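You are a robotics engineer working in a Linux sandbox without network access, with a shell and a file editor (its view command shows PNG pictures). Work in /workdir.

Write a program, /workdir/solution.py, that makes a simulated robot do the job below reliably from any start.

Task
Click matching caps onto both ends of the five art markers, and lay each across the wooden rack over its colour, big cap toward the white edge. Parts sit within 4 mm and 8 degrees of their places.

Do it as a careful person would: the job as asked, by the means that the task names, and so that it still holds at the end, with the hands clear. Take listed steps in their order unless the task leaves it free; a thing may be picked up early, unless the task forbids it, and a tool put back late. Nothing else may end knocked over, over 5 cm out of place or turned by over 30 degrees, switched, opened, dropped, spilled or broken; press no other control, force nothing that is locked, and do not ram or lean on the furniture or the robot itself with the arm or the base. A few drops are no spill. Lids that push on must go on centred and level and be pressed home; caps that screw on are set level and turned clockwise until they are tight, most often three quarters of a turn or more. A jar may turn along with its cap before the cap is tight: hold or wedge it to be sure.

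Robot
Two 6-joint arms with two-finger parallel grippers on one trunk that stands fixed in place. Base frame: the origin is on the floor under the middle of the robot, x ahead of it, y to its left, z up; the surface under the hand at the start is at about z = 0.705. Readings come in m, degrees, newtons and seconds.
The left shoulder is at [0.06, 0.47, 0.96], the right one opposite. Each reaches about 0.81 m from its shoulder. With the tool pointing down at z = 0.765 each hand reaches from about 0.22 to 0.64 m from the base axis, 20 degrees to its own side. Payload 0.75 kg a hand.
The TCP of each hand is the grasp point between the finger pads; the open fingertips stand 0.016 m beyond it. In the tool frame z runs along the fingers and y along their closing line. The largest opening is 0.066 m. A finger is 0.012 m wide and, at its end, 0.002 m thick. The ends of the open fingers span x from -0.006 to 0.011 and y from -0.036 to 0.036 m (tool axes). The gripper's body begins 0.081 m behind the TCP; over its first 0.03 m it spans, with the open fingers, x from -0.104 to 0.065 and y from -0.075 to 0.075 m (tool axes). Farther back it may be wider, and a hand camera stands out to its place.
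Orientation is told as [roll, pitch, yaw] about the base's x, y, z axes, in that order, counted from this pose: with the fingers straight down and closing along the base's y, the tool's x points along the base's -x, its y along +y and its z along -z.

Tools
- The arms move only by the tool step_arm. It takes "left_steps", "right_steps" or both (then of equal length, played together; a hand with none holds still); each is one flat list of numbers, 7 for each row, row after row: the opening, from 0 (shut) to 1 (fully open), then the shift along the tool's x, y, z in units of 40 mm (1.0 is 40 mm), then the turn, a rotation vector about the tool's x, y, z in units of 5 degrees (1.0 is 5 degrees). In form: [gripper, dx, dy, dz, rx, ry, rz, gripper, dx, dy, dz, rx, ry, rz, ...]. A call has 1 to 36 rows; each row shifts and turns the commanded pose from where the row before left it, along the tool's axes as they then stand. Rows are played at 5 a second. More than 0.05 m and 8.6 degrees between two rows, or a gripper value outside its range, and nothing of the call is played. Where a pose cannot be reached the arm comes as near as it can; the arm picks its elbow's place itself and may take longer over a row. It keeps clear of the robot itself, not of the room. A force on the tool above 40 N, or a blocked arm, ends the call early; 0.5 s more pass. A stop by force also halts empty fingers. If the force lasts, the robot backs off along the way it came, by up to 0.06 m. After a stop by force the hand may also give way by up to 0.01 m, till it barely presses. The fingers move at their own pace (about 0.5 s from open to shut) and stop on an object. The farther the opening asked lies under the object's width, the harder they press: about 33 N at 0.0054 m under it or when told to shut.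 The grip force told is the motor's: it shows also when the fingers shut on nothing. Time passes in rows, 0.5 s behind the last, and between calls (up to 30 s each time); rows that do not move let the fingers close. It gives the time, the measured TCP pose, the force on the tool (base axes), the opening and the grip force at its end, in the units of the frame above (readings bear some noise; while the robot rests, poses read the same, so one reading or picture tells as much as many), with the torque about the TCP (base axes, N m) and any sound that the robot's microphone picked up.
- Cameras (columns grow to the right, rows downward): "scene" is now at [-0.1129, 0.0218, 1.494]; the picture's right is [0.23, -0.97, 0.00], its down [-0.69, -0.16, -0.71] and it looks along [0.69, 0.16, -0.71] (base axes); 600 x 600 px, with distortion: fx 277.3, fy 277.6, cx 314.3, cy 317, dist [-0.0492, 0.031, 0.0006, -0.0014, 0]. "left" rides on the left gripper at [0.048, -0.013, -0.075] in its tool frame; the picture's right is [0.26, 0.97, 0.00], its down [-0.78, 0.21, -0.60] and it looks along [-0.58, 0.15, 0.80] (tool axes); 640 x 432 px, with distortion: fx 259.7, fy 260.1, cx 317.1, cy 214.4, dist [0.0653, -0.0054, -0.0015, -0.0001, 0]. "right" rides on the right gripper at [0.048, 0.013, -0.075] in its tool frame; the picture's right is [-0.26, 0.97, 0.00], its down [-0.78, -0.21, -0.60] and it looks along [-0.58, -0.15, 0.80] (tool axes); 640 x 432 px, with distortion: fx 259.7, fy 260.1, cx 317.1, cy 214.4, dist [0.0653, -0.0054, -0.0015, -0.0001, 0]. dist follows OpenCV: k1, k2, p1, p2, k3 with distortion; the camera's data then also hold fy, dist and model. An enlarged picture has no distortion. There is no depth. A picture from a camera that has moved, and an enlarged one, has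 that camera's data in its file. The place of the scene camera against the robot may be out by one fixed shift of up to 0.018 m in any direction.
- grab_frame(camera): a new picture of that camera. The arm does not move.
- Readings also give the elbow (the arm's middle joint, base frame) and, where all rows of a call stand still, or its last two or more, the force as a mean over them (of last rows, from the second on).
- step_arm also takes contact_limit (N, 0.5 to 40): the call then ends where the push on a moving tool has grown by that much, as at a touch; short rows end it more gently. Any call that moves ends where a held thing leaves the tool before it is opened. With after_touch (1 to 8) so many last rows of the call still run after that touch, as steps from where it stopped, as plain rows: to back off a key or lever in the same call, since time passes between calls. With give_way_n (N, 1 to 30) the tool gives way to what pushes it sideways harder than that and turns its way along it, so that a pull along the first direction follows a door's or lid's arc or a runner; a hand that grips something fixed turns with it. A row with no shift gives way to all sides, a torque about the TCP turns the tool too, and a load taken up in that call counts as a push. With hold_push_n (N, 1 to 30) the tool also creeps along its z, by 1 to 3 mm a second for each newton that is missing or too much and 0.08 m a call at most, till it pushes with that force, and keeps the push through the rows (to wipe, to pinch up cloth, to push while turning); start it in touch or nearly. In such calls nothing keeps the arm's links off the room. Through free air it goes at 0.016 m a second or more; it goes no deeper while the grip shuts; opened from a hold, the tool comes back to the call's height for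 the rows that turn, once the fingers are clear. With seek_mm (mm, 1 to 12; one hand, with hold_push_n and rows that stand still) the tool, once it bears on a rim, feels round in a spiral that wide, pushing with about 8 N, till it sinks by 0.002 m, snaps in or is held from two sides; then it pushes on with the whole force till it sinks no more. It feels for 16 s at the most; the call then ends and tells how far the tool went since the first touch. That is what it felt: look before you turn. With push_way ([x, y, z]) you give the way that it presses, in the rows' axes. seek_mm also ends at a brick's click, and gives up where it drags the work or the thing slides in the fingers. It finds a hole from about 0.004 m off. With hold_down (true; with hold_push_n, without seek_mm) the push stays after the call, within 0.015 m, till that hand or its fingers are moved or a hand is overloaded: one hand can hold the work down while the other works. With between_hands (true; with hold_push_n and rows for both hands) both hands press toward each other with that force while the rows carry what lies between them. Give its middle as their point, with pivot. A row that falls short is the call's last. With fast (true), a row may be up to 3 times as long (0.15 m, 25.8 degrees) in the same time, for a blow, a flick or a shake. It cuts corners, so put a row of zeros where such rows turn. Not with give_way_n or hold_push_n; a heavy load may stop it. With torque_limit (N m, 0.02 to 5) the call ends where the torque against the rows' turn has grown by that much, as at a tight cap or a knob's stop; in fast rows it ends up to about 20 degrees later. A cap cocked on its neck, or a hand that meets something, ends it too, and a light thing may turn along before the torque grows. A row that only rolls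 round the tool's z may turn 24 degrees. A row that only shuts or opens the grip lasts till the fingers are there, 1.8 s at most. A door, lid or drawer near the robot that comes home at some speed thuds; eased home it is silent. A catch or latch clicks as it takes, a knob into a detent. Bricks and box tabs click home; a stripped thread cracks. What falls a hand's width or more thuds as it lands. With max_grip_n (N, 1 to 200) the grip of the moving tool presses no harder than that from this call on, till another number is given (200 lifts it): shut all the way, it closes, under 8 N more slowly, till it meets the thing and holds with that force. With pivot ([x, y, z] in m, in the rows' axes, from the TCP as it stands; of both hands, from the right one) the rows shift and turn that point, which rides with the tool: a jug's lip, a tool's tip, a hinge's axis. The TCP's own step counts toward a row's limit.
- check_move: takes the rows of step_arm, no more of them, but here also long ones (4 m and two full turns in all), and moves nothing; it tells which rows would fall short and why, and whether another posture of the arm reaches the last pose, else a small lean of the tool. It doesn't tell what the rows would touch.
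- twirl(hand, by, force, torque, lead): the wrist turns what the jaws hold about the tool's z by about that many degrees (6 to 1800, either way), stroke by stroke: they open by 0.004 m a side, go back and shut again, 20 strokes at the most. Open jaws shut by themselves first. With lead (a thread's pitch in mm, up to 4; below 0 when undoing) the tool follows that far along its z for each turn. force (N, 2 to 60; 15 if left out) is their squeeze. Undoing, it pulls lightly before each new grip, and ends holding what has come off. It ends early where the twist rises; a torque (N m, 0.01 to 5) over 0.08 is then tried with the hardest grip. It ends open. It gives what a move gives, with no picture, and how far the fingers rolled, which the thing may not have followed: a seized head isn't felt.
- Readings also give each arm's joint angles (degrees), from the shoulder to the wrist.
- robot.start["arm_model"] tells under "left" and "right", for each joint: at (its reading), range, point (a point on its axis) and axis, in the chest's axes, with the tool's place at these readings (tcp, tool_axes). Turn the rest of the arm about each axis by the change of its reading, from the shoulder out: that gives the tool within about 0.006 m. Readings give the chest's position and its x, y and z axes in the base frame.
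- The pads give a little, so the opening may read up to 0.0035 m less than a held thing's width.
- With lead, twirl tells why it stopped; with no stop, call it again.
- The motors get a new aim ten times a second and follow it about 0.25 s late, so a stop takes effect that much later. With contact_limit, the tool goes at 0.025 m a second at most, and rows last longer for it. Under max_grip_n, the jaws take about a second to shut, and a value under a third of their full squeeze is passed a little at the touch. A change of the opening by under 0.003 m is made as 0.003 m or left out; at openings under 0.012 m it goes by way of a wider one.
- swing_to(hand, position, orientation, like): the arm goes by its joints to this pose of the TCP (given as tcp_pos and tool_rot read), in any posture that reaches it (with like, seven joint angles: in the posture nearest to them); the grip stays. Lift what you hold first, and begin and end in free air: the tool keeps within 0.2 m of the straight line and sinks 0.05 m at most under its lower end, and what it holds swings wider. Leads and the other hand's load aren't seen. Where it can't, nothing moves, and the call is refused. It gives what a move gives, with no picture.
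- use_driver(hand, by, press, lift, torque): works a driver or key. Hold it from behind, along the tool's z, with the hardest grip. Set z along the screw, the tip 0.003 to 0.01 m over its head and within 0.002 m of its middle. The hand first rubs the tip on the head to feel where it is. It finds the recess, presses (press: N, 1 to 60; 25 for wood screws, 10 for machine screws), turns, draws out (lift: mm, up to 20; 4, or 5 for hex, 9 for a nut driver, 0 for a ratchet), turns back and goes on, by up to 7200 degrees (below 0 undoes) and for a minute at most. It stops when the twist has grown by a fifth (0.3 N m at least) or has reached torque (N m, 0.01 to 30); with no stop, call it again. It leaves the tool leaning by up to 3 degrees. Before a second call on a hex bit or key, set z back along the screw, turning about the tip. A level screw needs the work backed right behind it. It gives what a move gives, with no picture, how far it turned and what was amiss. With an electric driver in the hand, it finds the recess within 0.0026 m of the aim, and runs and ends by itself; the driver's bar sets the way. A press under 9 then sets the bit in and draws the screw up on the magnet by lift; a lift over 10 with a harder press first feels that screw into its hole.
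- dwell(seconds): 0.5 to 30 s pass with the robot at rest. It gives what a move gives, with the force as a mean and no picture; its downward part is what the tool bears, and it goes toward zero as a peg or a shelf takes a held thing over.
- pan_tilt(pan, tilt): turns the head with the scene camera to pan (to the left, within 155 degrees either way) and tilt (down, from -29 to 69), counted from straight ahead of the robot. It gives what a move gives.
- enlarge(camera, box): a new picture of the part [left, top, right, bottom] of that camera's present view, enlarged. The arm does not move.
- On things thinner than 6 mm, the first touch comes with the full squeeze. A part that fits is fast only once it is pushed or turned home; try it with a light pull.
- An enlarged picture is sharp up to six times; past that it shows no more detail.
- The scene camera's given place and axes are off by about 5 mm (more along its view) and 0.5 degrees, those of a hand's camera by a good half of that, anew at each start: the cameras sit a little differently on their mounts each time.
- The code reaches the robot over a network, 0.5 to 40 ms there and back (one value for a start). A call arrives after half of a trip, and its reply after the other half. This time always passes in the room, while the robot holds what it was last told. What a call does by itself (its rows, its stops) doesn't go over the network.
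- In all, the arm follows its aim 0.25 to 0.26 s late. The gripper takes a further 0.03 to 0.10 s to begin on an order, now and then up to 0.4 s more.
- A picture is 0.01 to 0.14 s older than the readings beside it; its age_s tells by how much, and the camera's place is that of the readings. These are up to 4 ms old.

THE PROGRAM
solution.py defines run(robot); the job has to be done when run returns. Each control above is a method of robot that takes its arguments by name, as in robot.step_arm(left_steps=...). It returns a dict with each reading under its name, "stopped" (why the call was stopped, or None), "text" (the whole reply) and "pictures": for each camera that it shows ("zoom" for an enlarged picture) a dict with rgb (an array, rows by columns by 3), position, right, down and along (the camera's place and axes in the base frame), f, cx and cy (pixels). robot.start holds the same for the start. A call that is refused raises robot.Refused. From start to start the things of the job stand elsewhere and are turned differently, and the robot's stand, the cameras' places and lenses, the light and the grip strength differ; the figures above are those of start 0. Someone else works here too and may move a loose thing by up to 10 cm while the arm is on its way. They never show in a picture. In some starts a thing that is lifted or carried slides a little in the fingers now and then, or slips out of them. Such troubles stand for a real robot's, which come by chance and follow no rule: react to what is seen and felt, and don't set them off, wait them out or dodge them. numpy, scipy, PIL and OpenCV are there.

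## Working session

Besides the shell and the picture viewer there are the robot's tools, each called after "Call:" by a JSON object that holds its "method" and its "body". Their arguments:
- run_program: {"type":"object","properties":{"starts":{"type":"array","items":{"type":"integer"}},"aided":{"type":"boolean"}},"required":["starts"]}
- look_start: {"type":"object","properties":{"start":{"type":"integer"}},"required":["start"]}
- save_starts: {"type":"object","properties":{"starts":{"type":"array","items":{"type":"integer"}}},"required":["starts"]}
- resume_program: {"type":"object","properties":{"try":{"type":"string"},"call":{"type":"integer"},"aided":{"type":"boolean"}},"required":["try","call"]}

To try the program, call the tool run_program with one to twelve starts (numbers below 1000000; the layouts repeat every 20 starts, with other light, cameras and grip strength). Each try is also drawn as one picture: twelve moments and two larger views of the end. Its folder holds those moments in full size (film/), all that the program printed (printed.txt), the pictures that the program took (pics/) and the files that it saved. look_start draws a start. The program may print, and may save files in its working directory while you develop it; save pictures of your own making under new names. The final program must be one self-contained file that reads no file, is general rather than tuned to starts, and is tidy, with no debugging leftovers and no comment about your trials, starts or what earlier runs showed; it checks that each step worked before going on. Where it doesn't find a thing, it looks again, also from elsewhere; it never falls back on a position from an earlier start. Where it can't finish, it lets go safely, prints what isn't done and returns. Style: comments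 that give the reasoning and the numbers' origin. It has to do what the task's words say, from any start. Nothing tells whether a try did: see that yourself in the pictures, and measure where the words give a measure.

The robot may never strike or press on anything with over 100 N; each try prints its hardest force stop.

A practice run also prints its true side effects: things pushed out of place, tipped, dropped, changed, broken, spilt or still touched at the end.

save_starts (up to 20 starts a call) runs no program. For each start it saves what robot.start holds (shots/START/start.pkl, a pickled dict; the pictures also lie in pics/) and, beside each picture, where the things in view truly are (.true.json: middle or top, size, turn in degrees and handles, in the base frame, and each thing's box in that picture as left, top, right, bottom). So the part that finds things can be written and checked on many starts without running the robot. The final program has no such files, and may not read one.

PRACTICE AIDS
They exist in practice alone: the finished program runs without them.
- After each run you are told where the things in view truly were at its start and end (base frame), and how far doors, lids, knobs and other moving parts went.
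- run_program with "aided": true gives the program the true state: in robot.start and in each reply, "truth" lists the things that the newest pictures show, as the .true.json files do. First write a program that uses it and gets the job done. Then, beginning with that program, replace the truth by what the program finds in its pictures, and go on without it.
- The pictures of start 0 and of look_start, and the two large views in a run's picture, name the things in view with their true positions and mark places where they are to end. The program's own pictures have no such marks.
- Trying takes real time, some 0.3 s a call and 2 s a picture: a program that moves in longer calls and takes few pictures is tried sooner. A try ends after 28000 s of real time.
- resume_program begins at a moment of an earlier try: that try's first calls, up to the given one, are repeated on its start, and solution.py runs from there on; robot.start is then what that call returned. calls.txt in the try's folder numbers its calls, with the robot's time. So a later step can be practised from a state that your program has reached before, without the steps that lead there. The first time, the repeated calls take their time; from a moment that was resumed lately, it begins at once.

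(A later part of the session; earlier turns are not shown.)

```bash
cd /workdir && sed -n 900,1446p sol.py
```

```text
            thing.pose = T

    def camera(self, name):
        if name == 'scene':
            return self.head
        arm = self.arms[SIDES.index(name)]
        return arm.hand() @ arm.eye

    def rough_offset(self, arm, view, cov):
        """Of many possible errors of the hand, the one that lays most coloured spots on their colour."""
        errors = np.random.default_rng(0).multivariate_normal(np.zeros(6), cov, 4000)
        score = -0.05 * np.sum(errors @ np.linalg.inv(cov) * errors, 1)
        for colour in HUE:
            spots = [apply(thing.pose, np.array([x, y, 0]) * MM)
                     for thing in self.lying() for x, y, paint, sign in thing.spots() if paint == colour and sign > 0]
            X = apply(inv(arm.hand()), np.reshape(spots, (-1, 3)))
            X = X[(apply(inv(arm.eye), X)[:, 2] > 0.05) & (norm(X) < 0.3)]
            if len(X):
                X = apply(inv(arm.eye), X - errors[:, None, :3] - np.cross(errors[:, None, 3:], X))
                uv = view.pixel(X)
                glow = cv2.GaussianBlur(np.clip(view.colour(colour) / 0.4, 0, 1), (0, 0), 5)
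                score += np.sum(sample(glow, uv) * view.inside(uv), 1)
        return errors[score.argmax()]

    def find_grip(self, arm, view):
        """Things slide in the fingers: try the grip from several starts, and change to one that fits clearly better."""
        def attempt(slide, pitch):
            grip = nudged(arm.grip, [slide * MM, 0, 0, pitch * DEG, 0])
            fit = Fit(arm.holds.shapes(view), lambda x: [inv(arm.eye) @ nudged(grip, x)], IN_HAND, (10, 5, 3))
            return fit.hits[0], nudged(grip, fit.x)
        hits, grip = max((attempt(*start) for start in product((-14, -7, 0, 7, 14), (-12, 0, 12))), key=first)
        if hits > 1.15 * attempt(0, 0)[0] + 5:
            trace('slid', str(arm.holds), hits, attempt(0, 0)[0], between(arm.grip, grip) / UNITS)
            arm.grip = grip

    def observe(self, views, arms, lying=True):
        """Fit hands, what they hold and what lies about to pictures of one moment."""
        for arm, view in zip(arms, views):
            if arm.holds:
                self.find_grip(arm, view)
        doubts = {arm: arm.doubt() for arm in arms}
        hands = {arm: arm.hand() for arm in arms}
        holder = {arm.holds: arm for arm in arms if arm.holds}
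        shapes, owners = [], []
        for view in views:
            for thing in self.lying() * lying + list(holder):
                at = hands[holder[thing]] @ holder[thing].grip if thing in holder else thing.pose
                X = apply(inv(self.camera(view.camera)) @ at, thing.axis())
                if view.inside(view.pixel(X[X[:, 2] > 0.03])).any() and (view.camera == 'scene' or norm(X).min() < 0.35):
                    for shape in thing.shapes(view):
                        shapes.append(shape)
                        owners.append(thing)
        if not shapes:
            return {}, {}
        blocks = {arm: doubts[arm][1] for arm in arms}
        for thing in owners:
            blocks[thing] = np.diag((IN_HAND if thing in holder else thing.play) ** 2)
        ends = np.cumsum([len(b) for b in blocks.values()])
        part = {key: slice(end - len(b), end) for (key, b), end in zip(blocks.items(), ends)}

        def poses(x):
            at = {arm: hands[arm] @ twist(x[part[arm]]) for arm in arms}
            for thing in dict.fromkeys(owners):
                d = x[part[thing]]
                at[thing] = at[holder[thing]] @ nudged(holder[thing].grip, d) if thing in holder else thing.pose @ twist(d)
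            return at

        def place(x):
            at = poses(x)
            eyes = {'scene': inv(self.head), **{arm.side: inv(at[arm] @ arm.eye) for arm in arms}}
            return [eyes[shape[0].camera] @ at[thing] for shape, thing in zip(shapes, owners)]
        guess, reaches = np.zeros(ends[-1]), (12, 8, 5, 3)
        if len(views) == 1 and np.trace(blocks[arms[0]][:3, :3]) > (6 * MM) ** 2:
            guess[:6] = self.rough_offset(arms[0], views[0], blocks[arms[0]])
            reaches = (16,) + reaches
        fit = Fit(shapes, place, block_diag(*blocks.values()), reaches, guess)
        for arm in arms:
            arm.learn(*doubts[arm], fit.x[part[arm]], fit.cov[part[arm], part[arm]])
            if arm.holds in part:
                arm.grip = nudged(arm.grip, fit.x[part[arm.holds]])
        trace('observe', fit, part, shapes, owners)
        own = {thing: np.array([owner is thing for owner in owners]) for thing in owners}
        return poses(fit.x), {thing: fit.hits[k].sum() / max(fit.tried[k].sum(), 30) for thing, k in own.items()}

    def sight(self, arm, thing):
        """Where a lying thing is, by the wrist camera."""
        view = self.wrist_view(arm)
        at, share = self.observe([view], [arm])
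        eye = self.camera(arm.side)
        if thing.play is ADRIFT:
            ray = thing.pose[:3, 3] - self.head[:3, 3]
            heights = MAT + (REST[thing.kind] + np.array([-9, 0, 8, 16])) * MM - thing.pose[2, 3]
            share[thing], at[thing] = max((thing.match(view, eye, shift(*ray * h / ray[2]) @ thing.pose, (12, 8, 5, 3))
                                           for h in heights), key=first)
            if share[thing] > CLOSE[thing.kind]:
                thing.pose = at[thing]
        trace('sight', str(thing), round(share.get(thing, 0), 2), thing in at and between(thing.pose, at[thing]) / UNITS)
        for cap in self.caps.values():
            if share.get(cap, 0) > 0.6 and cap is not arm.holds and not cap.mouth_seen:
                cap.find_mouth(view, inv(eye) @ at[cap])
        if share.get(thing, 0) < CLOSE[thing.kind]:
            thing.missed = thing.pose[:3, 3]
            raise Trouble(f'the {thing} is not where it was')
        return at[thing]

    # ------------------------------------------------------------ planning

    def strain(self, arm, H, opening=None, target=None):
        """How awkward a hand pose is: about 1 is fine, over 10 isn't to be tried."""
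        q = arm.solve(H, exact=False)
        if q is None or q[2] < 27 * DEG or arm.room(q) < 2.5 * DEG:
            return np.inf
        strain = max(46 - q[2] / DEG, 0) ** 2 / 100 + max(15 - arm.room(q) / DEG, 0) ** 2 / 50
        if opening is not None:
            points = apply(H, hand_points(opening))
            near = [thing.distance(points) for thing in self.lying()
                    if thing is not target and norm(thing.pose[:3, 3] - H[:3, 3]) < 0.25]
            gap = min(near + [points[-25:, 2].min() - MAT - 15 * MM]) / MM
            strain += max(4 - gap, 0) ** 2 / 4
        return strain

    def winding(self, arm, H):
        """A small cost for the turning of the joints on the way to a pose."""
        q = arm.solve(H, exact=False)
        return 0 if q is None else np.sum(((q - arm.q) / (90 * DEG)) ** 2)

    def grasps(self, arm, thing):
        """Ways to take a lying thing, as (strain, grip, roll). A finished marker may also be taken by a cap."""
        parts = [thing.kind] + (list(END) if len(thing.has - thing.slack) == 2 else [])
        found = []
        for part, way, tilt in product(parts, (1, -1) if thing.kind == 'marker' else (1,), np.arange(-35, 36, 5) * DEG):
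            options = []
            for roll in np.arange(-30, 31, 5) * DEG:
                grip = grip_for(part, way, tilt, roll)
                grip = grip if part == thing.kind else marker_in(part, grip)
                strain = self.strain(arm, hand_at(thing.pose, grip, roll), 2 * RADIUS[part] + 10, thing)
                options.append((strain + (tilt / (25 * DEG)) ** 2 + (roll / (13 * DEG)) ** 2 + (part != thing.kind), grip, roll))
            found.append(min(options, key=first))
        return sorted(found, key=first)

    def berth(self, arm, place, grip, target=None):
        """The easiest roll for laying a held thing at a place, as (strain, roll)."""
        return min((self.strain(arm, hand_at(place, grip, roll), RELEASE, target) + (roll / (15 * DEG)) ** 2, roll)
                   for roll in np.arange(-30, 31, 5) * DEG)

    def effort(self, arm, H):
        """Strain of a pose for pushing: a straight elbow's friction would read as a great force and stop the arm."""
        q = arm.solve(H, exact=False)
        return np.inf if q is None else self.strain(arm, H) + max(75 - q[2] / DEG, 0) ** 2 / 150

    def pokes(self, place):
        """The easiest way for both hands to push on the ends of a marker at a place: (strain, {arm: (cap, roll)})."""
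        options = []
        for kinds in (('big', 'small'), ('small', 'big')):
            best = [min((self.effort(arm, poke(place @ face(kind), roll)) + (roll / (25 * DEG)) ** 2, roll)
                        for roll in np.arange(-30, 31, 10) * DEG) for arm, kind in zip(self.arms, kinds)]
            options.append((sum(map(first, best)), {arm: (kind, b[1]) for arm, kind, b in zip(self.arms, kinds, best)}))
        strain, plan = min(options, key=first)
        return strain + (place[1, 0] / 0.4) ** 2, plan

    # ------------------------------------------------------------ handling

    def peek(self, arm, thing):
        """Look at a thing and its neighbours from beyond one end; at a cap, until it is clear which end is open."""
        def strain(H):
            return self.strain(arm, H) + 10 * (1 + H[2, 2])
        stations = [min((hand_at(thing.pose, grip_for(thing.kind, way, tilt * DEG), roll * DEG) @ shift(z=-0.1)
                         for roll in range(-40, 41, 10)), key=strain) for way in (1, -1) for tilt in (-20, -35)]
        arm.opening = FULL_OPEN
        for H in sorted(stations, key=strain):
            if strain(H) < np.inf:
                self.travel({arm: H})
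                self.sight(arm, thing)
                if thing.mouth_seen or thing.kind == 'marker':
                    return
        raise Trouble(f'the {thing} cannot be seen well enough')

    def pick(self, arm, thing, grip, roll):
        arm.opening = 2 * RADIUS[thing.kind] + 10
        above = hand_at(thing.pose, grip, roll) @ shift(z=-0.035)
        self.travel({arm: shift(z=0.02) @ above @ shift(z=-0.02)})
        self.move({arm: above}, rest=1)
        H = hand_at(self.sight(arm, thing), grip, roll)
        self.move({arm: H @ shift(z=-8 * MM)}, speed=10 * MM)
        self.settle(arm, H, (1.5, 2, 0.8))
        arm.holds, arm.grip = thing, grip
        if thing.kind == 'marker':
            self.rack.has.discard(thing.colour)
        self.jaws(arm, 0)
        self.move({arm: shift(z=0.015) @ H}, speed=6 * MM, rest=1)
        self.move({arm: shift(z=0.07) @ H}, speed=15 * MM, rest=1)
        self.observe([self.wrist_view(arm)], [arm])

    def hover(self, arm, place, roll):
        self.make_room(self.other(arm))
        self.travel({arm: hand_at(shift(z=0.065) @ place, arm.grip, roll)})

    def put(self, arm, place, roll, drop):
        """Let a thing go from just above its place, so that the hand doesn't press on what is below."""
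        self.move({arm: hand_at(shift(z=(drop + 10) * MM) @ place, arm.grip, roll)}, speed=12 * MM, rest=1)
        self.settle(arm, hand_at(shift(z=(drop + 4) * MM) @ place, arm.grip, roll), (1.5, 1.5, 3))
        self.settle(arm, hand_at(shift(z=drop * MM) @ place, arm.grip, roll), (1, 1.5, 1.5), 4)
        arm.holds.pose, arm.holds.play, arm.holds.missed = place, ON_MAT, None
        self.let_go(arm)

    def lay_down(self, arm):
        """Lay what a hand holds on a free spot of the mat that suits whoever needs it next."""
        thing, (low, high), options = arm.holds, self.mat, []
        taker = self.right if thing.kind in END else self.left if len(thing.has) < 2 else self.other(arm)
        to_squeeze = self.to_squeeze(thing)
        around = [other for other in self.loose() if other.pose is not None]
        for x, y, yaw in product(np.linspace(low[0], high[0], 9), np.linspace(low[1], high[1], 31), range(0, 360, 30)):
            place = shift(x, y, MAT + REST[thing.kind] * MM) @ turn(z=yaw * DEG)
            points = apply(place, thing.axis(2))
            if np.maximum(low - points, points - high)[:, :2].max() > 10 * MM:
                continue
            points = apply(place, thing.axis(15) * (1.35 if to_squeeze else 1))
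            gap = min(other.distance(points) for other in around)
            if gap > 14 * MM:
                now = self.strain(arm, hand_at(place, arm.grip, 0)) / 4
                later = self.pokes(place)[0] if to_squeeze else self.strain(taker, hand_at(place, grip_for(thing.kind, 1, 0), 0)) / 4
                options.append((min(now, 5) + min(later, HARD) + max(35 - gap / MM, 0) ** 2 / 100
                                + norm(place[:3, 3] - arm.hand()[:3, 3]), place))
        strain, roll, place = min(((rank + strain, roll, place) for rank, place in sorted(options, key=first)[:30]
                                   for strain, roll in [self.berth(arm, place, arm.grip)]), key=first, default=(np.inf, 0, 0))
        trace('lay_down', str(thing), len(options), strain, roll / DEG, strain < np.inf and (place[:3, 3], place[:2, 0]))
        if strain == np.inf:
            raise Trouble(f'there is no room to lay the {thing} down')
        self.hover(arm, place, roll)
        self.move({arm: hand_at(shift(z=0.035) @ place, arm.grip, roll)}, rest=1)
        self.observe([self.wrist_view(arm)], [arm])
        self.put(arm, place, roll, 1)
        self.make_room(arm)

    def empty_hands(self):
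        for arm in self.arms:
            if arm.holds:
                self.lay_down(arm)

    def shelve(self, arm):
        marker = arm.holds
        place = self.rack.pose @ slot(marker.colour)
        strain, roll = self.berth(arm, place, arm.grip)
        trace('shelve', arm.side, strain, roll / DEG)
        if strain > HARD:
            self.lay_down(arm)
            raise Trouble(f'the {marker} cannot be put on the rack with this grasp')
        self.hover(arm, place, roll)
        low = hand_at(shift(z=0.035) @ place, arm.grip, roll)
        patch = apply(place, np.array([[-PATCH_X, 0, -SEATED], [PATCH_X, 0, -SEATED]]) * MM)
        station = min([low] + [shift(z=0.025) @ low @ turn(y=lean * DEG) for lean in (15, 30, 45)],
                      key=lambda H: self.strain(arm, H) / 4 + 20 * (not arm.sees(H, patch)) + norm(between(low, H)[3:]))
        self.move({arm: station}, rest=1)
        place = self.sight(arm, self.rack) @ slot(marker.colour)
        if station is not low:
            self.move({arm: hand_at(shift(z=0.035) @ place, arm.grip, roll)}, speed=15 * MM, rest=1)
            self.observe([self.wrist_view(arm)], [arm])
        self.rack.has.add(marker.colour)
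        marker.shelved += 1
        self.put(arm, place, roll, 3)

    # ------------------------------------------------------------ capping

    def offset(self, left=None, right=None):
        """The cap's mouth against the marker's end: gap to home, two shifts and two tilts."""
        kind = self.right.holds.kind
        end = self.left.hand(left) @ self.left.grip @ seat(kind)
        mouth = inv(end) @ self.right.hand(right) @ self.right.grip @ shift(HALF[kind] * MM)
        return np.r_[mouth[:3, 3], -mouth[1:3, 0]]

    def advance(self, gap, stray=1.8):
        """Bring the cap onto the marker's axis at this gap (mm); tell whether it got there."""
        scale = np.array([0.3 * MM, 0.1 * MM, 0.1 * MM, 0.2 * DEG, 0.2 * DEG])
        for _ in range(4):
            self.correct(self.arms, lambda left, right: (self.offset(left, right) - [gap * MM, 0, 0, 0, 0]) / scale)
            off = self.offset() / MM
            self.gap = off[0]
            trace('advance', gap, off[:3], self.offset()[3:] / DEG)
            if abs(off[0] - gap) < 2.5 and norm(off[1:3]) < stray:
                return True
        return off[0] - gap < 4

    def watch(self, afresh=False):
        """Measure cap against marker in three pictures. After a long move, what lies about first gives each hand's lean."""
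        end = self.left.hand() @ self.left.grip @ seat(self.right.holds.kind)
        views = [self.wrist_view(arm) for arm in self.arms] + [self.close_up(end[:3, 3])]
        if afresh:
            self.observe(views, self.arms)
            trace('stage', self.offset()[:3] / MM, self.offset()[3:] / DEG)
        for arm in self.arms:
            arm.loosen((2.5 if afresh else 1) * MM)
        self.observe(views, self.arms, lying=False)
        self.gap = self.offset()[0] / MM
        trace('watch', self.offset()[:3] / MM, self.offset()[3:] / DEG)

    def meet(self):
        """Bring marker and cap into line in the air, the hands rolled apart, where both arms can push well."""
        kind, options = self.right.holds.kind, []
        for x, y, yaw in product((0.39, 0.36, 0.33, 0.3), (0, -0.04, 0.04), range(-30, 31, 10)):
            end = shift(x, y, 0.8) @ turn(z=yaw * DEG)
            cap = end @ turn(x=45 * DEG) @ shift((NIB[kind] + 25 + HALF[kind]) * MM) @ turn(z=np.pi)
            hands = {self.left: end @ turn(x=-48 * DEG) @ inv(seat(kind)) @ inv(self.left.grip), self.right: cap @ inv(self.right.grip)}
            cost = sum(self.effort(arm, H) for arm, H in hands.items()) + ((x - 0.39) / 0.08) ** 2 + (y / 0.06) ** 2 + (yaw / 12) ** 2
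            options.append((cost, hands, x, y, yaw))
        cost, hands, *spot = min(options, key=first)
        trace('meet', round(cost, 1), spot)
        self.travel({arm: shift(0, 0.07 * arm.outward, 0.02) @ H for arm, H in hands.items()})
        self.move(hands, speed=12 * MM, rest=1)
        for arm, H in hands.items():
            self.settle(arm, H, (4, 4, 4))
        if not any(marker.has for marker in self.markers):
            self.watch(afresh=True)
        self.advance(NIB[kind] + 15, 4)

    def slide_on(self):
        kind = self.right.holds.kind
        self.advance(NIB[kind] + 7)
        self.watch(afresh=True)
        self.advance(NIB[kind] + 4, 1.2)
        for gaps in (np.linspace(NIB[kind] + 1, NIB[kind] - 5, 3), np.linspace(NIB[kind] - 6, GUIDE[kind], 5)):
            if not all(self.advance(gap) for gap in gaps):
                return False
            self.watch()
        return True

    def draw_off(self):
        for gap in np.linspace(self.offset()[0] / MM, NIB[self.right.holds.kind] + 7, 4)[1:]:
            self.advance(gap, 4)

    def push(self, arm, point, force):
        """The change of an arm's aim that makes it push with this force at this point, by the joints' springs."""
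        return arm.chain(arm.q)[1].T @ np.r_[force, np.cross(point - arm.hand()[:3, 3], force)] / arm.STIFFNESS

    def press(self):
        """Push cap and marker together, ever harder, until they click or slide. Tell whether the cap is at its seat."""
        end, seated = self.left.hand() @ self.left.grip @ seat(self.right.holds.kind), None
        for force, more in zip(FORCES, np.diff(FORCES, prepend=0)):
            self.drive({arm: arm.aim + self.push(arm, end[:3, 3], end[:3, 0] * more * arm.outward) for arm in self.arms},
                       speed=3 * MM, rest=1)
            self.gap = self.offset()[0] / MM
            trace('press', force, self.offset()[:3] / MM, self.offset()[3:] / DEG, self.reply['left_contact_force'], self.reply['right_contact_force'])
            if seated is None and force >= 12:
                seated = self.gap
            if self.snaps or (seated is not None and (seated > 4 or self.gap < seated - 3.5)):
                break
        self.relax()
        return self.snaps or seated < 4

    def regrip(self, grip):
        """Take the seated cap anew: that frees it of side loads, so all the fingers' friction goes into the push."""
        self.watch()
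        self.jaws(self.right, RELEASE)
        self.right.grip = grip
        self.advance(0.5, 1)
        self.jaws(self.right, 0)

    def click(self):
        """Put the cap in the right hand on the marker in the left. Both hands then hold the marker."""
        left, right = self.arms
        marker, cap, grip = left.holds, right.holds, right.grip
        self.meet()
        self.snaps, fresh = 0, False
        for _ in range(5):
            try:
                if not ((self.gap < GUIDE[cap.kind] + 3 or self.slide_on()) and self.press()):
                    self.draw_off()
                elif not (self.snaps or fresh):
                    self.regrip(grip)
                    fresh = True
                else:
                    break
            except Trouble as trouble:
                print(trouble)
                if self.snaps or not (left.holds and right.holds):
                    break
                self.gap = self.offset()[0] / MM
        trace('clicked', str(cap), self.snaps, fresh, round(self.gap, 1))
        if self.snaps or (left.holds and self.gap < (NIB[cap.kind] if right.holds else GUIDE[cap.kind])):
            marker.has.add(cap.kind)
            if not self.snaps:
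                marker.slack.add(cap.kind)
            if right.holds:
                right.holds, right.grip = marker, marker_in(cap.kind, right.grip)
            return
        if left.holds and right.holds:
            cap.mouth_seen = False
            self.recover()
            self.empty_hands()
        raise Trouble(f'the {cap} has not gone on')

    def squeeze(self, marker):
        """Click home caps that are too stiff for the fingers' friction: both hands push on the ends of the lying marker."""
        strain, plan = self.pokes(marker.pose)
        trace('squeeze', str(marker), strain, [(kind, round(roll / DEG)) for kind, roll in plan.values()])
        if strain > HARD / 2 and marker.rounds % 2:
            arm = min(self.arms, key=lambda arm: self.grasps(arm, marker)[0][0])
            self.fetch(arm, marker)
            return self.lay_down(arm)
        ends = {}
        for arm, (kind, roll) in plan.items():
            arm.opening = 0
            self.travel({arm: poke(shift(z=0.06) @ marker.pose @ face(kind) @ shift(-0.025), roll)})
            self.move({arm: poke(shift(z=0.025) @ marker.pose @ face(kind) @ shift(-0.02), roll)}, rest=1)
            ends[arm] = self.sight(arm, marker) @ face(kind)
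        for gap, tolerance in ((15, (3, 2, 1.5)), (5, (2, 1, 1)), (0, (2, 1, 1))):
            for arm, (_, roll) in plan.items():
                self.settle(arm, poke(ends[arm] @ shift(-gap * MM), roll), tolerance)
        self.snaps, marker.squeezed = 0, marker.squeezed + 1
        try:
            for more in np.diff(FORCES, prepend=0):
                aims = {}
                for arm, end in ends.items():
                    tip = (arm.hand() @ inv(poke(np.eye(4), 0)))[:3, 3]
                    stray = apply(inv(end), tip)[1:] / MM
                    trace('poke', arm.side, more, apply(inv(end), tip) / MM, self.reply[arm.side + '_contact_force'])
                    if norm(stray) > 8:
                        raise Trouble(f'the {marker} gives way sideways')
                    aims[arm] = arm.aim + self.push(arm, tip, end[:3, :3] @ np.r_[more, -0.5 * stray])
                self.drive(aims, speed=3 * MM, rest=1)
                if self.snaps >= len(marker.slack):
                    break
        finally:
            marker.slack = set(list(marker.slack)[self.snaps:])
            self.relax()
        for arm in self.arms:
            self.withdraw(arm)

    # ------------------------------------------------------------ the job

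    def fetch(self, arm, thing, later=lambda grip: 0):
        """Pick a thing up with the grasp that is easiest now and later."""
        self.make_room(self.other(arm))
        if not arm.knows_fingers or thing.play is ADRIFT or (thing.kind in END and not thing.mouth_seen):
            self.peek(arm, thing)
        strain, grip, roll = min(((now + min(later(grip), HARD), grip, roll) for now, grip, roll in self.grasps(arm, thing)), key=first)
        trace('plan', str(thing), arm.side, round(strain, 1), 'tilt', round(np.arcsin(grip[2, 0]) / DEG), 'way', round(grip[0, 0]), 'roll', round(roll / DEG))
        if strain == np.inf:
            raise Trouble(f'the {thing} is out of reach')
        self.pick(arm, thing, grip, roll)

    def relay(self, arm, thing):
        """Where the other arm reaches a thing much better, let it bring the thing over. Tell whether it did."""
        helper, strain = self.other(arm), self.grasps(arm, thing)[0][0]
        if strain < 12 or strain < self.grasps(helper, thing)[0][0] + 8:
            return False
        self.empty_hands()
        self.fetch(helper, thing)
        self.lay_down(helper)
        return True

    def finish(self, marker):
        """Take one marker from whatever state it is in to the rack."""
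        left, right = self.arms
        caps = [self.caps[kind, marker.colour] for kind in END if kind not in marker.has]
        for thing in [self.rack, marker] + caps:
            if thing in self.loose() and not thing.seen:
                self.search(thing)
        for arm, needs in ((left, [marker]), (right, caps or [marker])):
            if arm.holds and arm.holds not in needs:
                return self.lay_down(arm)
            if caps and any(self.relay(arm, thing) for thing in needs if thing is not arm.holds):
                return
        if self.to_squeeze(marker):
            return self.empty_hands() if left.holds or right.holds else self.squeeze(marker)
        place = self.rack.pose @ slot(marker.colour)

        def by_barrel(arm, grip):
            return self.berth(arm, place, grip, marker)[0]

        def by_cap(cap, grip):
            return HANDOVER + by_barrel(right, marker_in(cap.kind, grip))
        if not (caps or left.holds or right.holds):
            arm = min(self.arms, key=lambda arm: min(now + min(by_barrel(arm, grip), HARD) for now, grip, _ in self.grasps(arm, marker)))
            self.fetch(arm, marker, lambda grip: by_barrel(arm, grip))
        if caps and not right.holds:
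            for cap in caps:
                if not cap.mouth_seen:
                    self.make_room(left)
                    self.peek(right, cap)
        ease = {cap: np.inf if cap is right.holds else min(now + by_cap(cap, grip) for now, grip, _ in self.grasps(right, cap))
                for cap in caps}
        caps.sort(key=lambda cap: (cap is not right.holds, -ease[cap]))
        if caps and not left.holds:
            self.fetch(left, marker, lambda grip: min(by_barrel(left, grip), ease[caps[-1]]))
        for cap in caps:
            stay = by_barrel(left, left.grip) if cap is caps[-1] else 0
            if not right.holds:
                self.fetch(right, cap, lambda grip: min(stay, by_cap(cap, grip)) if stay > HANDOVER else 0)
            self.click()
            if not (left.holds and right.holds):
                raise Trouble(f'one hand has lost the {marker}')
            self.let_go(left if stay > HANDOVER + by_barrel(right, right.grip) and not marker.slack else right)
        if self.to_squeeze(marker):
            return self.lay_down(left)
        self.shelve(left if left.holds else right)

    def recover(self):
        """Bring both hands up into free air, and make the robot's aim known again by an absolute move."""
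        if self.left.holds and self.left.holds is self.right.holds:
            self.let_go(self.right)
        for arm in self.arms:
            if not arm.holds and arm.lowest() < 0.82:
                self.jaws(arm, RELEASE)
                self.withdraw(arm)
        self.make_room(*self.arms)
        for arm in self.arms:
            self.swing(arm, arm.q + arm.lead(arm.q))

    def todo(self):
        return [marker for marker in self.markers if self.misfit(marker) > 1]

    def work(self):
        for arm in self.arms:
            self.swing(arm, arm.solve(self.aside(arm)))
        self.call('pan_tilt', pan=0, tilt=53)
        self.loop()

    def loop(self):
        shaken = False
        for _ in range(6 * ROUNDS):
            try:
                if shaken:
                    self.recover()
                shaken = False
                self.survey()
                trace('checkpoint', self)
                todo = [marker for marker in self.todo() if marker.rounds < ROUNDS]
                if not todo:
                    return self.empty_hands()
                marker = max(todo, key=self.urgency)
                marker.rounds += 1
                self.finish(marker)
            except (Trouble, self.robot.Refused) as trouble:
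                print(f'{trouble}: looking again')
                shaken = True

    def urgency(self, marker):
        """What is in hand comes first, then the far slots, so that the arm never leans over a marker that is done."""
        held = any(arm.holds and arm.holds.colour == marker.colour for arm in self.arms)
        return held, -(marker.rounds // 5), norm((self.rack.pose @ slot(marker.colour))[:3, 3] - self.left.points[1]) if self.rack.seen else 0


def run(robot):
    job = Job(robot)
    job.work()
    for marker in job.todo():
        print(f'not done: the {marker}')
```

```bash
cd /workdir && cat dbg.py; cat lg.sh; cat ev.py; cat solution.py; nproc; ls runs
```

```text
import sol, pickle, cv2, numpy as np, os, time
from sol import *
np.set_printoptions(precision=2,suppress=True,linewidth=250)
class Dbg:
    def __init__(s,draw=True):
        s.out=open('out.txt','w'); s.log=[]; s.n=0; s.npic=0; s.draw=draw; os.makedirs('fits',exist_ok=True); sol.trace=s; sol.print=lambda *a:(s.p('PRINT',*a),print(*a))
    def p(s,*a): print(f'[{s.n}]',*a,file=s.out,flush=True)
    def __call__(s,kind,*a):
        if kind=='call':
            j,c=a; s.n+=1; r=j.reply
            s.log.append(dict(n=s.n,kind='call',r={k:v for k,v in r.items() if k not in('pictures','truth')},aim={x.side:x.aim.copy() for x in j.arms},q={x.side:x.q.copy() for x in j.arms}))
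            if r['stopped']: s.p('STOPPED',r['stopped'],extra(r))
            for k in r:
                if k=='heard': s.p('SOUND',r[k])
        elif kind=='picture':
            j,cam,pic,r=a; s.n+=1
            s.log.append(dict(n=s.n,kind='pic',cam=cam,pic={k:v for k,v in pic.items() if k!='rgb'},truth=r.get('truth'),hand={x.side:x.hand() for x in j.arms},eye={x.side:x.eye for x in j.arms},grip={x.side:x.grip for x in j.arms}))
        elif kind=='settle': s.p('settle',a[0].side,a[1],a[2][:3]/MM,a[2][3:]/DEG)
        elif kind=='observe':
            f,part,shapes,owners=a; sd=np.sqrt(np.diag(f.cov)); o=[]
            for k,sl in part.items():
                n=sl.stop-sl.start; u=np.r_[[MM]*3,[DEG]*3][:n]
                if isinstance(k,Arm): o.append(f'{k.side} {f.x[sl]/u} ')
                if n==5: o.append(f'<{k}> {f.x[sl]/u} '+' '.join(f'{sh[0].camera[0]}{h}/{t}' for sh,w,h,t in zip(shapes,owners,f.hits,f.tried) if w is k))
            s.p('obs',*o,'hits',f.hits.sum(),f.tried.sum())
        elif kind=='checkpoint': s.check(a[0]); s.p('misfit',np.array([a[0].misfit(m) for m in a[0].markers]))
        elif kind=='locate':
            j,t,sh,at=a
            if at is None: s.p('locate',t,'NONE')
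            else:
                mv=None if t.pose is None else between(t.pose,at)/UNITS
                s.p('locate' if (mv is None or len(sh)>1 or abs(mv).max()>4 or not t.seen) else 'same',t,np.round(sh,2),t.seen,at[:3,3]/MM,'moved',mv)
        elif kind=='fit':
            if s.draw and len(a[0])>1 and len(a[3].x)!=6: s.drawn=1; draw(f'fits/{s.n:03d}',*a)
        else: s.p(kind,*a)
    def check(s,job):
        r=job.robot; job.robot=None; pickle.dump(job,open(f'ck{s.n}.pkl','wb')); job.robot=r; s.p('CHECKPOINT')
    def resume(s,robot,run,n):
        j=pickle.load(open(f'/workdir/runs/{run}/ck{n}.pkl','rb')); j.robot=robot; s.n=n; return j
    def save(s,job): pickle.dump(dict(log=s.log,arms=job.arms,lying=job.lying(),head=job.head),open('log.pkl','wb'))
def draw(name,shapes,Ts,found,fit=None,sc=1.5):
    views=list({id(x[0]):x[0] for x in shapes}.values())
    for k,v in enumerate(views):
        im=cv2.resize(v.raw[...,::-1],None,fx=sc,fy=sc,interpolation=cv2.INTER_CUBIC).copy()
        for (vv,ed,col),T,f in zip(shapes,Ts,found):
            if vv is not v: continue
            X=apply(T,ed(inv(T)[:3,3])[:,:3])
            for p in v.pixel(X[X[:,2]>0.02]):
                if np.abs(p).max()<5000: cv2.circle(im,tuple(np.round((p+.5)*sc-.5).astype(int)),1,(255,255,0),-1)
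            for p in f[1]: cv2.circle(im,tuple(np.round((p+.5)*sc-.5).astype(int)),1,(0,0,255) if col!='red' else (0,255,255),-1)
        cv2.imwrite(name+('' if k==0 else f'_{k}')+'.jpg',im,[1,90])
def true_things(truth):
    tr={t['name']:t for t in truth}; out=[]
    def ly(t,yaw,z): return pose(rot([0,0,yaw*DEG]),[*t['centre'][:2],z])
    for c in HUE:
        t=tr.get(f'{c} art marker')
        if t: out.append(Thing('marker',c,ly(t,t['yaw']-5+180,.7215)@shift(-0.0175)))
        for k in('big','small'):
            t=tr.get(f'{k} {c} art marker cap')
            if t: out.append(Thing(k,c,ly(t,t['yaw']+(180 if k=='small' else 0),MAT+(.008 if k=='big' else .007))))
    t=tr['wooden marker rack']; out.append(Thing('rack',None,ly(t,t['yaw'],.724)@shift(-.007)))
    return out

import json
def load_pic(f):
    p=json.load(open(f[:-4]+'.json')); p['rgb']=cv2.imread(f)[...,::-1].copy(); return p

def rel(j,kind=None):
    L,R=j.arms; kind=R.holds.kind; M=L.hand()@L.grip@turn(z=(kind=='small')*np.pi); C=R.hand()@R.grip@shift(HALF[kind]*MM)@turn(z=np.pi)
    p=apply(inv(M),C[:3,3]); a=M[:3,:3].T@C[:3,0]; B=R.hand()[:3,:3].T@M[:3,:3]
    return f'x {p[0]/MM:.1f} lat {(B@[0,p[1],p[2]])[1:]/MM} ang {(B@[0,a[1],a[2]])[1:]/DEG} gL {L.grip[:3,3]/MM} gR {R.grip[:3,3]/MM} pitch {L.grip[2,0]/DEG:.1f} {R.grip[2,0]/DEG:.1f}'
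def extra(r): return [l for l in r['text'].split('\n') if not l.startswith(('left','right','chest','head','clock'))]

import glob
class Replay:
    """Feeds the logged replies of a run up to call N, then goes on with the live robot (if any)."""
    def __init__(s,robot,run,n0,N):
        s.live,s.n,s.N=robot,n0,N
        s.log={e['n']:e for e in pickle.load(open(f'/workdir/runs/{run}/log.pkl','rb'))['log']}
        pn=[n for n,e in s.log.items() if e['kind']=='pic']
        F=[f for f in sorted(glob.glob(f'/workdir/runs/{run}/pics/*.png'),key=lambda f:int(f.split('/')[-1].split('_')[0])) if not f.split('/')[-1].startswith('000')]
        s.files=dict(zip(pn,F[len(F)-len(pn):])); s.Refused=robot.Refused if robot else KeyError
    def __getattr__(s,name):
        def f(**k):
            s.n+=1
            if s.n>s.N:
                if s.live is None: raise StopIteration
                return getattr(s.live,name)(**k)
            e=s.log[s.n]
            assert (e['kind']=='pic')==(name in('enlarge','grab_frame')),(s.n,name)
            if e['kind']=='call': return e['r']
            return {'pictures':{'x':{**e['pic'],'rgb':cv2.imread(s.files[s.n])[...,::-1].copy()}},'truth':e['truth']}
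        return f
def replay(d,robot,run,N):
    n0=max(n for n in (int(f.split('/ck')[-1][:-4]) for f in glob.glob(f'/workdir/runs/{run}/ck*.pkl')) if n<=N)
    return d.resume(Replay(robot,run,n0,N),run,n0)
class Done(Exception): pass
#!/bin/bash
# lg.sh run from to [all]
f=runs/$1/out.txt; pat='\] (advance|obs|press|mouth|same|settle|watch|CHECK|fingers|meet|level)'; [ -n "$4" ] && pat="$4"
awk -v a=${2:-0} -v b=${3:-99999} '{n=substr($1,2,length($1)-2)+0; if(n>=a&&n<=b)print}' $f | grep -v -E "$pat" | sed -e 's/  */ /g' -e 's/\[ /[/g' | cut -c1-${W:-200}
# placement errors and rack moves from the logged truth
import sys,glob,re
from dbg import *
def errs(tr):
    r=tr['wooden marker rack']; R=pose(rot([0,0,r['yaw']*DEG]),r['centre'])@shift(-.007); out={}
    for c in HUE:
        b,s=tr.get(f'big {c} art marker cap'),tr.get(f'small {c} art marker cap')
        if not(b and s): continue
        b,s=(apply(inv(R),np.array(t['centre']))/MM for t in (b,s)); L=norm(b-s); m=s+(b-s)*60/123.2
        out[c]=(m[0],m[1]-SLOT[c],m[2],np.arctan2((b-s)[1],(b-s)[0])/DEG,L)
    return R,out
if __name__=='__main__':
  for f in sorted(glob.glob(f'runs/{sys.argv[1]}*/log.pkl')):
    log=pickle.load(open(f,'rb'))['log']; tr={}; T={}
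    for e in log:
        if e['kind']=='pic' and e['truth']: tr={**tr,**{t['name']:t for t in e['truth']}}; T[e['n']]=tr
    txt=open(f.replace('log.pkl','out.txt')).read(); cks=[int(x) for x in re.findall(r'\[(\d+)\] CHECKPOINT',txt)]; print(f.split('/')[1])
    for m in re.finditer(r'\[(\d+)\] shelve (\w+) ([\d.]+) ([-\d.]+)',txt):
        n=int(m[1]); nx=min([k for k in cks if k>n],default=None)
        if nx is None or 'looking again' in ''.join(l for l in txt.split('\n') if l[:1]=='[' and l[1].isdigit() and n<=int(l[1:l.index(']')])<nx): continue
        a=T[min(k for k in T if k>n)]; b=T[max(k for k in T if k<=nx)]; (Ra,ea),(Rb,eb)=errs(a),errs(b)
        e=[e for e in log if e['kind']=='pic' and e['n']>n][0]; g=e['grip'][m[2]]
        new=[c for c in eb if abs(eb[c][2]-12)<4 and not(c in ea and abs(ea[c][2]-12)<4)]
        print(f'  {n} {m[2][0]} strain {float(m[3]):.1f} roll {float(m[4]):.0f} tilt {np.arcsin(g[2,0])/DEG:.0f} gx {g[0,3]/MM:.0f} rack',(between(Ra,Rb)/UNITS)[[0,1,5]].round(0),[(c,np.round(eb[c],1).tolist()) for c in new])
    print('  end',{c:np.round(v,1)[[0,1,3]].tolist() for c,v in errs(tr)[1].items()})
import sys; sys.path.insert(0,'/workdir')
from dbg import *
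def run(robot):
    d=Dbg(); j=Job(robot)
    try:
        j.work(); print('todo',[str(m) for m in j.todo()],j.reply['clock'])
    finally: d.save(j)
2
002_start1
003_start0
004_start0
005_start0
005_start4
005_start7
006_start0
007_start0
008_start0
009_start0
010_start0
011_start0
012_start0
013_start0
014_start0
015_start0
016_start0
016_start1
016_start2
016_start3
016_start4
016_start5
016_start6
016_start7
016_start8
016_start9
017_start0
018_start1
018_start11
018_start12
018_start13
018_start15
018_start17
018_start3
018_start5
018_start6
018_start9
019_start3
020_start12
021_start12
022_start12
```

Call:
{"method": "run_program", "body": {"starts": [3,13,11], "aided": true}}

```text
start 3: the program ran to its end; ended at 986 s after 653 calls; force stops 0; side effects: none; picture: runs/023_start3/film.png
truly, at the start (base frame, m): wooden marker rack middle [0.33, 0.159, 0.726], turned 23.0 degrees; red art marker middle [0.473, 0.365, 0.721], turned 74.0 degrees; yellow art marker middle [0.383, 0.362, 0.721], turned 83.0 degrees; green art marker middle [0.321, 0.347, 0.721], turned 75.0 degrees; blue art marker middle [0.531, 0.35, 0.721], turned 81.0 degrees; purple art marker middle [0.428, 0.341, 0.721], turned 79.0 degrees; big red art marker cap middle [0.417, -0.012, 0.722], turned 79.0 degrees; small red art marker cap middle [0.356, -0.119, 0.721], turned 103.0 degrees; big yellow art marker cap middle [0.311, -0.016, 0.722], turned 69.0 degrees; small yellow art marker cap middle [0.514, -0.125, 0.721], turned 80.0 degrees; big green art marker cap middle [0.52, -0.018, 0.722], turned 82.0 degrees; small green art marker cap middle [0.413, -0.129, 0.721], turned 84.0 degrees; big blue art marker cap middle [0.369, -0.031, 0.722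], turned 89.0 degrees; small blue art marker cap middle [0.46, -0.115, 0.721], turned 98.0 degrees; big purple art marker cap middle [0.462, -0.027, 0.722], turned 65.0 degrees; small purple art marker cap middle [0.312, -0.125, 0.721], turned 88.0 degrees
truly, at the end (base frame, m): wooden marker rack middle [0.33, 0.159, 0.726], turned 23.0 degrees; red art marker middle [0.31, 0.22, 0.738], turned 113.0 degrees; yellow art marker middle [0.324, 0.191, 0.738], turned -67.0 degrees; green art marker middle [0.336, 0.161, 0.738], turned 113.0 degrees; blue art marker middle [0.348, 0.132, 0.738], turned 128.0 degrees; purple art marker middle [0.361, 0.102, 0.738], turned -100.0 degrees; big red art marker cap middle [0.354, 0.238, 0.738], turned 113.0 degrees; small red art marker cap middle [0.241, 0.191, 0.738], turned -67.0 degrees; big yellow art marker cap middle [0.368, 0.21, 0.738], turned 113.0 degrees; small yellow art marker cap middle [0.255, 0.162, 0.738], turned -67.0 degrees; big green art marker cap middle [0.38, 0.18, 0.738], turned 113.0 degrees; small green art marker cap middle [0.267, 0.132, 0.738], turned -67.0 degrees; big blue art marker cap middle [0.393, 0.15, 0.738], turned 113.0 degrees; small blue art marker cap middle [0.279, 0.103, 0.738], turned -67.0 degrees; big purple art marker cap middle [0.405, 0.121, 0.738], turned 113.0 degrees; small purple art marker cap middle [0.292, 0.073, 0.738], turned -67.0 degrees
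todo [] 986.3

start 13: the program ran to its end; ended at 1138 s after 726 calls; force stops 0; side effects: none; picture: runs/023_start13/film.png
truly, at the start (base frame, m): wooden marker rack middle [0.524, 0.059, 0.726], turned -152.0 degrees; red art marker middle [0.572, 0.295, 0.721], turned 88.0 degrees; yellow art marker middle [0.481, 0.29, 0.721], turned 97.0 degrees; green art marker middle [0.42, 0.275, 0.721], turned 89.0 degrees; blue art marker middle [0.629, 0.28, 0.721], turned 95.0 degrees; purple art marker middle [0.527, 0.27, 0.721], turned 93.0 degrees; big red art marker cap middle [0.52, -0.083, 0.722], turned 96.0 degrees; small red art marker cap middle [0.46, -0.191, 0.721], turned 105.0 degrees; big yellow art marker cap middle [0.414, -0.088, 0.722], turned 85.0 degrees; small yellow art marker cap middle [0.618, -0.195, 0.721], turned 82.0 degrees; big green art marker cap middle [0.622, -0.088, 0.722], turned 99.0 degrees; small green art marker cap middle [0.517, -0.2, 0.721], turned 86.0 degrees; big blue art marker cap middle [0.472, -0.103, 0.722], turned 106.0 degrees; small blue art marker cap middle [0.563, -0.185, 0.721], turned 100.0 degrees; big purple art marker cap middle [0.565, -0.098, 0.722], turned 81.0 degrees; small purple art marker cap middle [0.416, -0.197, 0.721], turned 90.0 degrees
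truly, at the end (base frame, m): wooden marker rack middle [0.524, 0.059, 0.726], turned -152.0 degrees; red art marker middle [0.546, -0.002, 0.738], turned 118.0 degrees; yellow art marker middle [0.532, 0.027, 0.738], turned 118.0 degrees; green art marker middle [0.518, 0.056, 0.738], turned -62.0 degrees; blue art marker middle [0.503, 0.084, 0.738], turned -62.0 degrees; purple art marker middle [0.487, 0.112, 0.738], turned -57.0 degrees; big red art marker cap middle [0.504, -0.024, 0.738], turned -62.0 degrees; small red art marker cap middle [0.613, 0.033, 0.738], turned 118.0 degrees; big yellow art marker cap middle [0.49, 0.005, 0.738], turned 118.0 degrees; small yellow art marker cap middle [0.599, 0.062, 0.738], turned -62.0 degrees; big green art marker cap middle [0.475, 0.033, 0.738], turned -62.0 degrees; small green art marker cap middle [0.584, 0.09, 0.738], turned 118.0 degrees; big blue art marker cap middle [0.461, 0.062, 0.738], turned -62.0 degrees; small blue art marker cap middle [0.57, 0.119, 0.738], turned 118.0 degrees; big purple art marker cap middle [0.445, 0.089, 0.738], turned -62.0 degrees; small purple art marker cap middle [0.554, 0.147, 0.738], turned 118.0 degrees
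todo [] 1137.5

start 11: the program ran to its end; ended at 3005 s after 1706 calls; force stops 1, the hardest at 40 N; side effects: art purple/tail cap on the floor; art purple is still touched; picture: runs/023_start11/film.png
truly, at the start (base frame, m): wooden marker rack middle [0.492, -0.04, 0.726], turned 136.0 degrees; red art marker middle [0.422, 0.195, 0.721], turned 104.0 degrees; yellow art marker middle [0.331, 0.19, 0.721], turned 112.0 degrees; green art marker middle [0.27, 0.175, 0.721], turned 105.0 degrees; blue art marker middle [0.479, 0.18, 0.721], turned 111.0 degrees; purple art marker middle [0.377, 0.17, 0.721], turned 109.0 degrees; big red art marker cap middle [0.37, -0.183, 0.722], turned 115.0 degrees; small red art marker cap middle [0.31, -0.291, 0.721], turned 106.0 degrees; big yellow art marker cap middle [0.264, -0.188, 0.722], turned 105.0 degrees; small yellow art marker cap middle [0.468, -0.295, 0.721], turned 83.0 degrees; big green art marker cap middle [0.472, -0.188, 0.722], turned 118.0 degrees; small green art marker cap middle [0.367, -0.3, 0.721], turned 87.0 degrees; big blue art marker cap middle [0.322, -0.203, 0.722], turned 123.0 degrees; small blue art marker cap middle [0.413, -0.285, 0.721], turned 101.0 degrees; big purple art marker cap middle [0.415, -0.198, 0.722], turned 101.0 degrees; small purple art marker cap middle [0.266, -0.297, 0.721], turned 92.0 degrees
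truly, at the end (base frame, m): wooden marker rack middle [0.492, -0.04, 0.726], turned 136.0 degrees; red art marker middle [0.444, -0.082, 0.738], turned 46.0 degrees; yellow art marker middle [0.465, -0.058, 0.738], turned -134.0 degrees; green art marker middle [0.487, -0.036, 0.738], turned -134.0 degrees; blue art marker middle [0.511, -0.014, 0.738], turned 58.0 degrees; purple art marker middle [0.098, 0.171, 0.84], turned -27.0 degrees; big red art marker cap middle [0.409, -0.049, 0.738], turned -134.0 degrees; small red art marker cap middle [0.497, -0.135, 0.738], turned 45.0 degrees; big yellow art marker cap middle [0.43, -0.025, 0.738], turned -134.0 degrees; small yellow art marker cap middle [0.518, -0.111, 0.738], turned 46.0 degrees; big green art marker cap middle [0.453, -0.002, 0.738], turned -134.0 degrees; small green art marker cap middle [0.541, -0.088, 0.738], turned 46.0 degrees; big blue art marker cap middle [0.477, 0.019, 0.738], turned -134.0 degrees; small blue art marker cap middle [0.565, -0.067, 0.738], turned 46.0 degrees; big purple art marker cap middle [0.415, -0.198, 0.723], turned 167.0 degrees; scribble pad middle [0.585, -0.555, 0.709], turned -95.0 degrees
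stopped in row 2 (left hand): the arm was blocked (hand on the robot's body); the commanded pose is now the measured one: looking again
stopped in row 1 (right hand): the arm was blocked; the commanded pose is now the measured one: looking again
stopped in row 22 (right hand): the force on the tool passed its limit at 40 N (the readings are from after the stop); the commanded pose is now the measured one: looking again
stopped in row 10 (right hand): the arm was blocked; the commanded pose is now the measured one: looking again
the small purple cap is not in the hand
the small purple cap has not gone on: looking again
the small purple cap is nowhere to be seen: looking again
the purple marker is nowhere to be seen: looking again
the purple marker is nowhere to be seen: looking again
the purple marker is nowhere to be seen: looking again
the purple marker is nowhere to be seen: looking again
the purple marker is nowhere to be seen: looking again
the purple marker is nowhere to be seen: looking again
todo ['purple marker'] 3004.7
```

```bash
cd /workdir && python3 ev.py 023 && grep -n -E "PRINT|STOPPED|CHECKPOINT" runs/023_start11/out.txt | cut -c1-220
```

```text
023_start11
  134 r strain 0.0 roll 0 tilt 3 gx 67 rack [0. 0. 0.] [('red', [0.2, 0.5, 12.0, -0.3, 123.0])]
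  164 r strain 0.0 roll 0 tilt -1 gx 4 rack [0. 0. 0.] [('red', [-2.7, 0.5, 12.0, -0.3, 123.0])]
  287 r strain 0.2 roll -5 tilt -3 gx 63 rack [0. 0. 0.] [('yellow', [-1.1, 0.7, 12.0, -0.3, 123.0])]
  415 r strain 1.1 roll -10 tilt -5 gx 62 rack [0. 0. 0.] [('green', [-1.7, 0.1, 12.0, -0.3, 123.0])]
  545 l strain 2.6 roll 0 tilt -27 gx 3 rack [0. 0. 0.] [('blue', [-4.3, 0.4, 12.0, -0.3, 123.0])]
  end {'red': [-2.7, 0.5, -0.3], 'yellow': [-1.1, 0.7, -0.3], 'green': [-1.7, 0.1, -0.3], 'blue': [-4.3, 0.4, -0.3], 'purple': [292.0, 551.0, -136.7]}
023_start13
  131 r strain 0.4 roll -5 tilt -18 gx 63 rack [0. 0. 0.] [('red', [-1.9, -0.1, 12.0, 0.0, 123.5])]
  274 r strain 0.3 roll -5 tilt -24 gx 60 rack [0. 0. 0.] [('yellow', [-0.7, 0.2, 12.0, -0.4, 123.0])]
  306 r strain 0.1 roll 0 tilt -23 gx 60 rack [0. 0. 0.] [('red', [0.5, 0.3, 12.0, -0.4, 123.0])]
  439 l strain 1.1 roll 10 tilt -16 gx 2 rack [0. 0. 0.] [('green', [-0.6, 0.4, 12.0, -0.4, 123.0])]
  572 l strain 0.5 roll 10 tilt -2 gx 3 rack [0. 0. 0.] [('blue', [-1.9, 0.2, 12.0, -0.4, 123.0])]
  704 l strain 0.0 roll 0 tilt -5 gx 2 rack [0. 0. 0.] [('purple', [-0.7, 0.4, 12.0, 0.0, 123.5])]
  end {'red': [0.5, 0.3, -0.4], 'yellow': [-0.7, 0.2, -0.4], 'green': [-0.6, 0.4, -0.4], 'blue': [-1.9, 0.2, -0.4], 'purple': [-0.7, 0.4, 0.0]}
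023_start3
  134 l strain 0.0 roll 0 tilt 1 gx 2 rack [0. 0. 0.] [('purple', [-1.8, -0.3, 12.0, 0.0, 122.8])]
  259 l strain 0.0 roll 0 tilt 2 gx 1 rack [0. 0. 0.] [('blue', [-2.2, -0.1, 12.0, -0.4, 122.4])]
  384 l strain 0.0 roll 0 tilt 2 gx 2 rack [0. 0. 0.] [('green', [-1.7, -0.2, 12.0, 0.0, 122.8])]
  509 l strain 0.0 roll 0 tilt 0 gx 2 rack [0. 0. 0.] [('yellow', [-1.1, 0.1, 12.0, 0.0, 122.8])]
  635 l strain 0.0 roll 0 tilt -0 gx 1 rack [0. 0. 0.] [('red', [-2.8, -0.2, 12.0, -0.4, 122.4])]
  end {'red': [-2.8, -0.2, -0.4], 'yellow': [-1.1, 0.1, 0.0], 'green': [-1.7, -0.2, 0.0], 'blue': [-1.8, -0.2, -0.6], 'purple': [-1.8, -0.3, 0.0]}
18:[6] CHECKPOINT
151:[154] CHECKPOINT
177:[180] CHECKPOINT
279:[307] CHECKPOINT
380:[434] CHECKPOINT
473:[570] CHECKPOINT
651:[1229] STOPPED stopped in row 2 (left hand): the arm was blocked (hand on the robot's body); the commanded pose is now the measured one ['stops so far: 1', "stopped in row 2 (left hand): the arm was blocked (hand on 
652:[1229] PRINT stopped in row 2 (left hand): the arm was blocked (hand on the robot's body); the commanded pose is now the measured one: looking again
659:[1239] CHECKPOINT
665:[1310] STOPPED stopped in row 1 (right hand): the arm was blocked; the commanded pose is now the measured one ['stops so far: 2', 'stopped in row 1 (right hand): the arm was blocked; the commanded pose is now the mea
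666:[1310] PRINT stopped in row 1 (right hand): the arm was blocked; the commanded pose is now the measured one: looking again
673:[1319] CHECKPOINT
676:[1321] STOPPED stopped in row 22 (right hand): the force on the tool passed its limit at 40 N (the readings are from after the stop); the commanded pose is now the measured one ['stops so far: 3, the hardest at 40 N'
677:[1321] PRINT stopped in row 22 (right hand): the force on the tool passed its limit at 40 N (the readings are from after the stop); the commanded pose is now the measured one: looking again
684:[1331] CHECKPOINT
687:[1334] STOPPED stopped in row 10 (right hand): the arm was blocked; the commanded pose is now the measured one ['stops so far: 4, the hardest at 40 N', 'stopped in row 10 (right hand): the arm was blocked; the comman
688:[1334] PRINT stopped in row 10 (right hand): the arm was blocked; the commanded pose is now the measured one: looking again
695:[1344] CHECKPOINT
728:[1489] PRINT the small purple cap is not in the hand
730:[1489] PRINT the small purple cap has not gone on: looking again
738:[1505] CHECKPOINT
748:[1559] PRINT the small purple cap is nowhere to be seen: looking again
757:[1568] CHECKPOINT
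773:[1586] PRINT the purple marker is nowhere to be seen: looking again
782:[1591] CHECKPOINT
798:[1609] PRINT the purple marker is nowhere to be seen: looking again
807:[1614] CHECKPOINT
823:[1632] PRINT the purple marker is nowhere to be seen: looking again
832:[1637] CHECKPOINT
848:[1655] PRINT the purple marker is nowhere to be seen: looking again
857:[1660] CHECKPOINT
873:[1678] PRINT the purple marker is nowhere to be seen: looking again
882:[1683] CHECKPOINT
898:[1701] PRINT the purple marker is nowhere to be seen: looking again
907:[1706] CHECKPOINT
```

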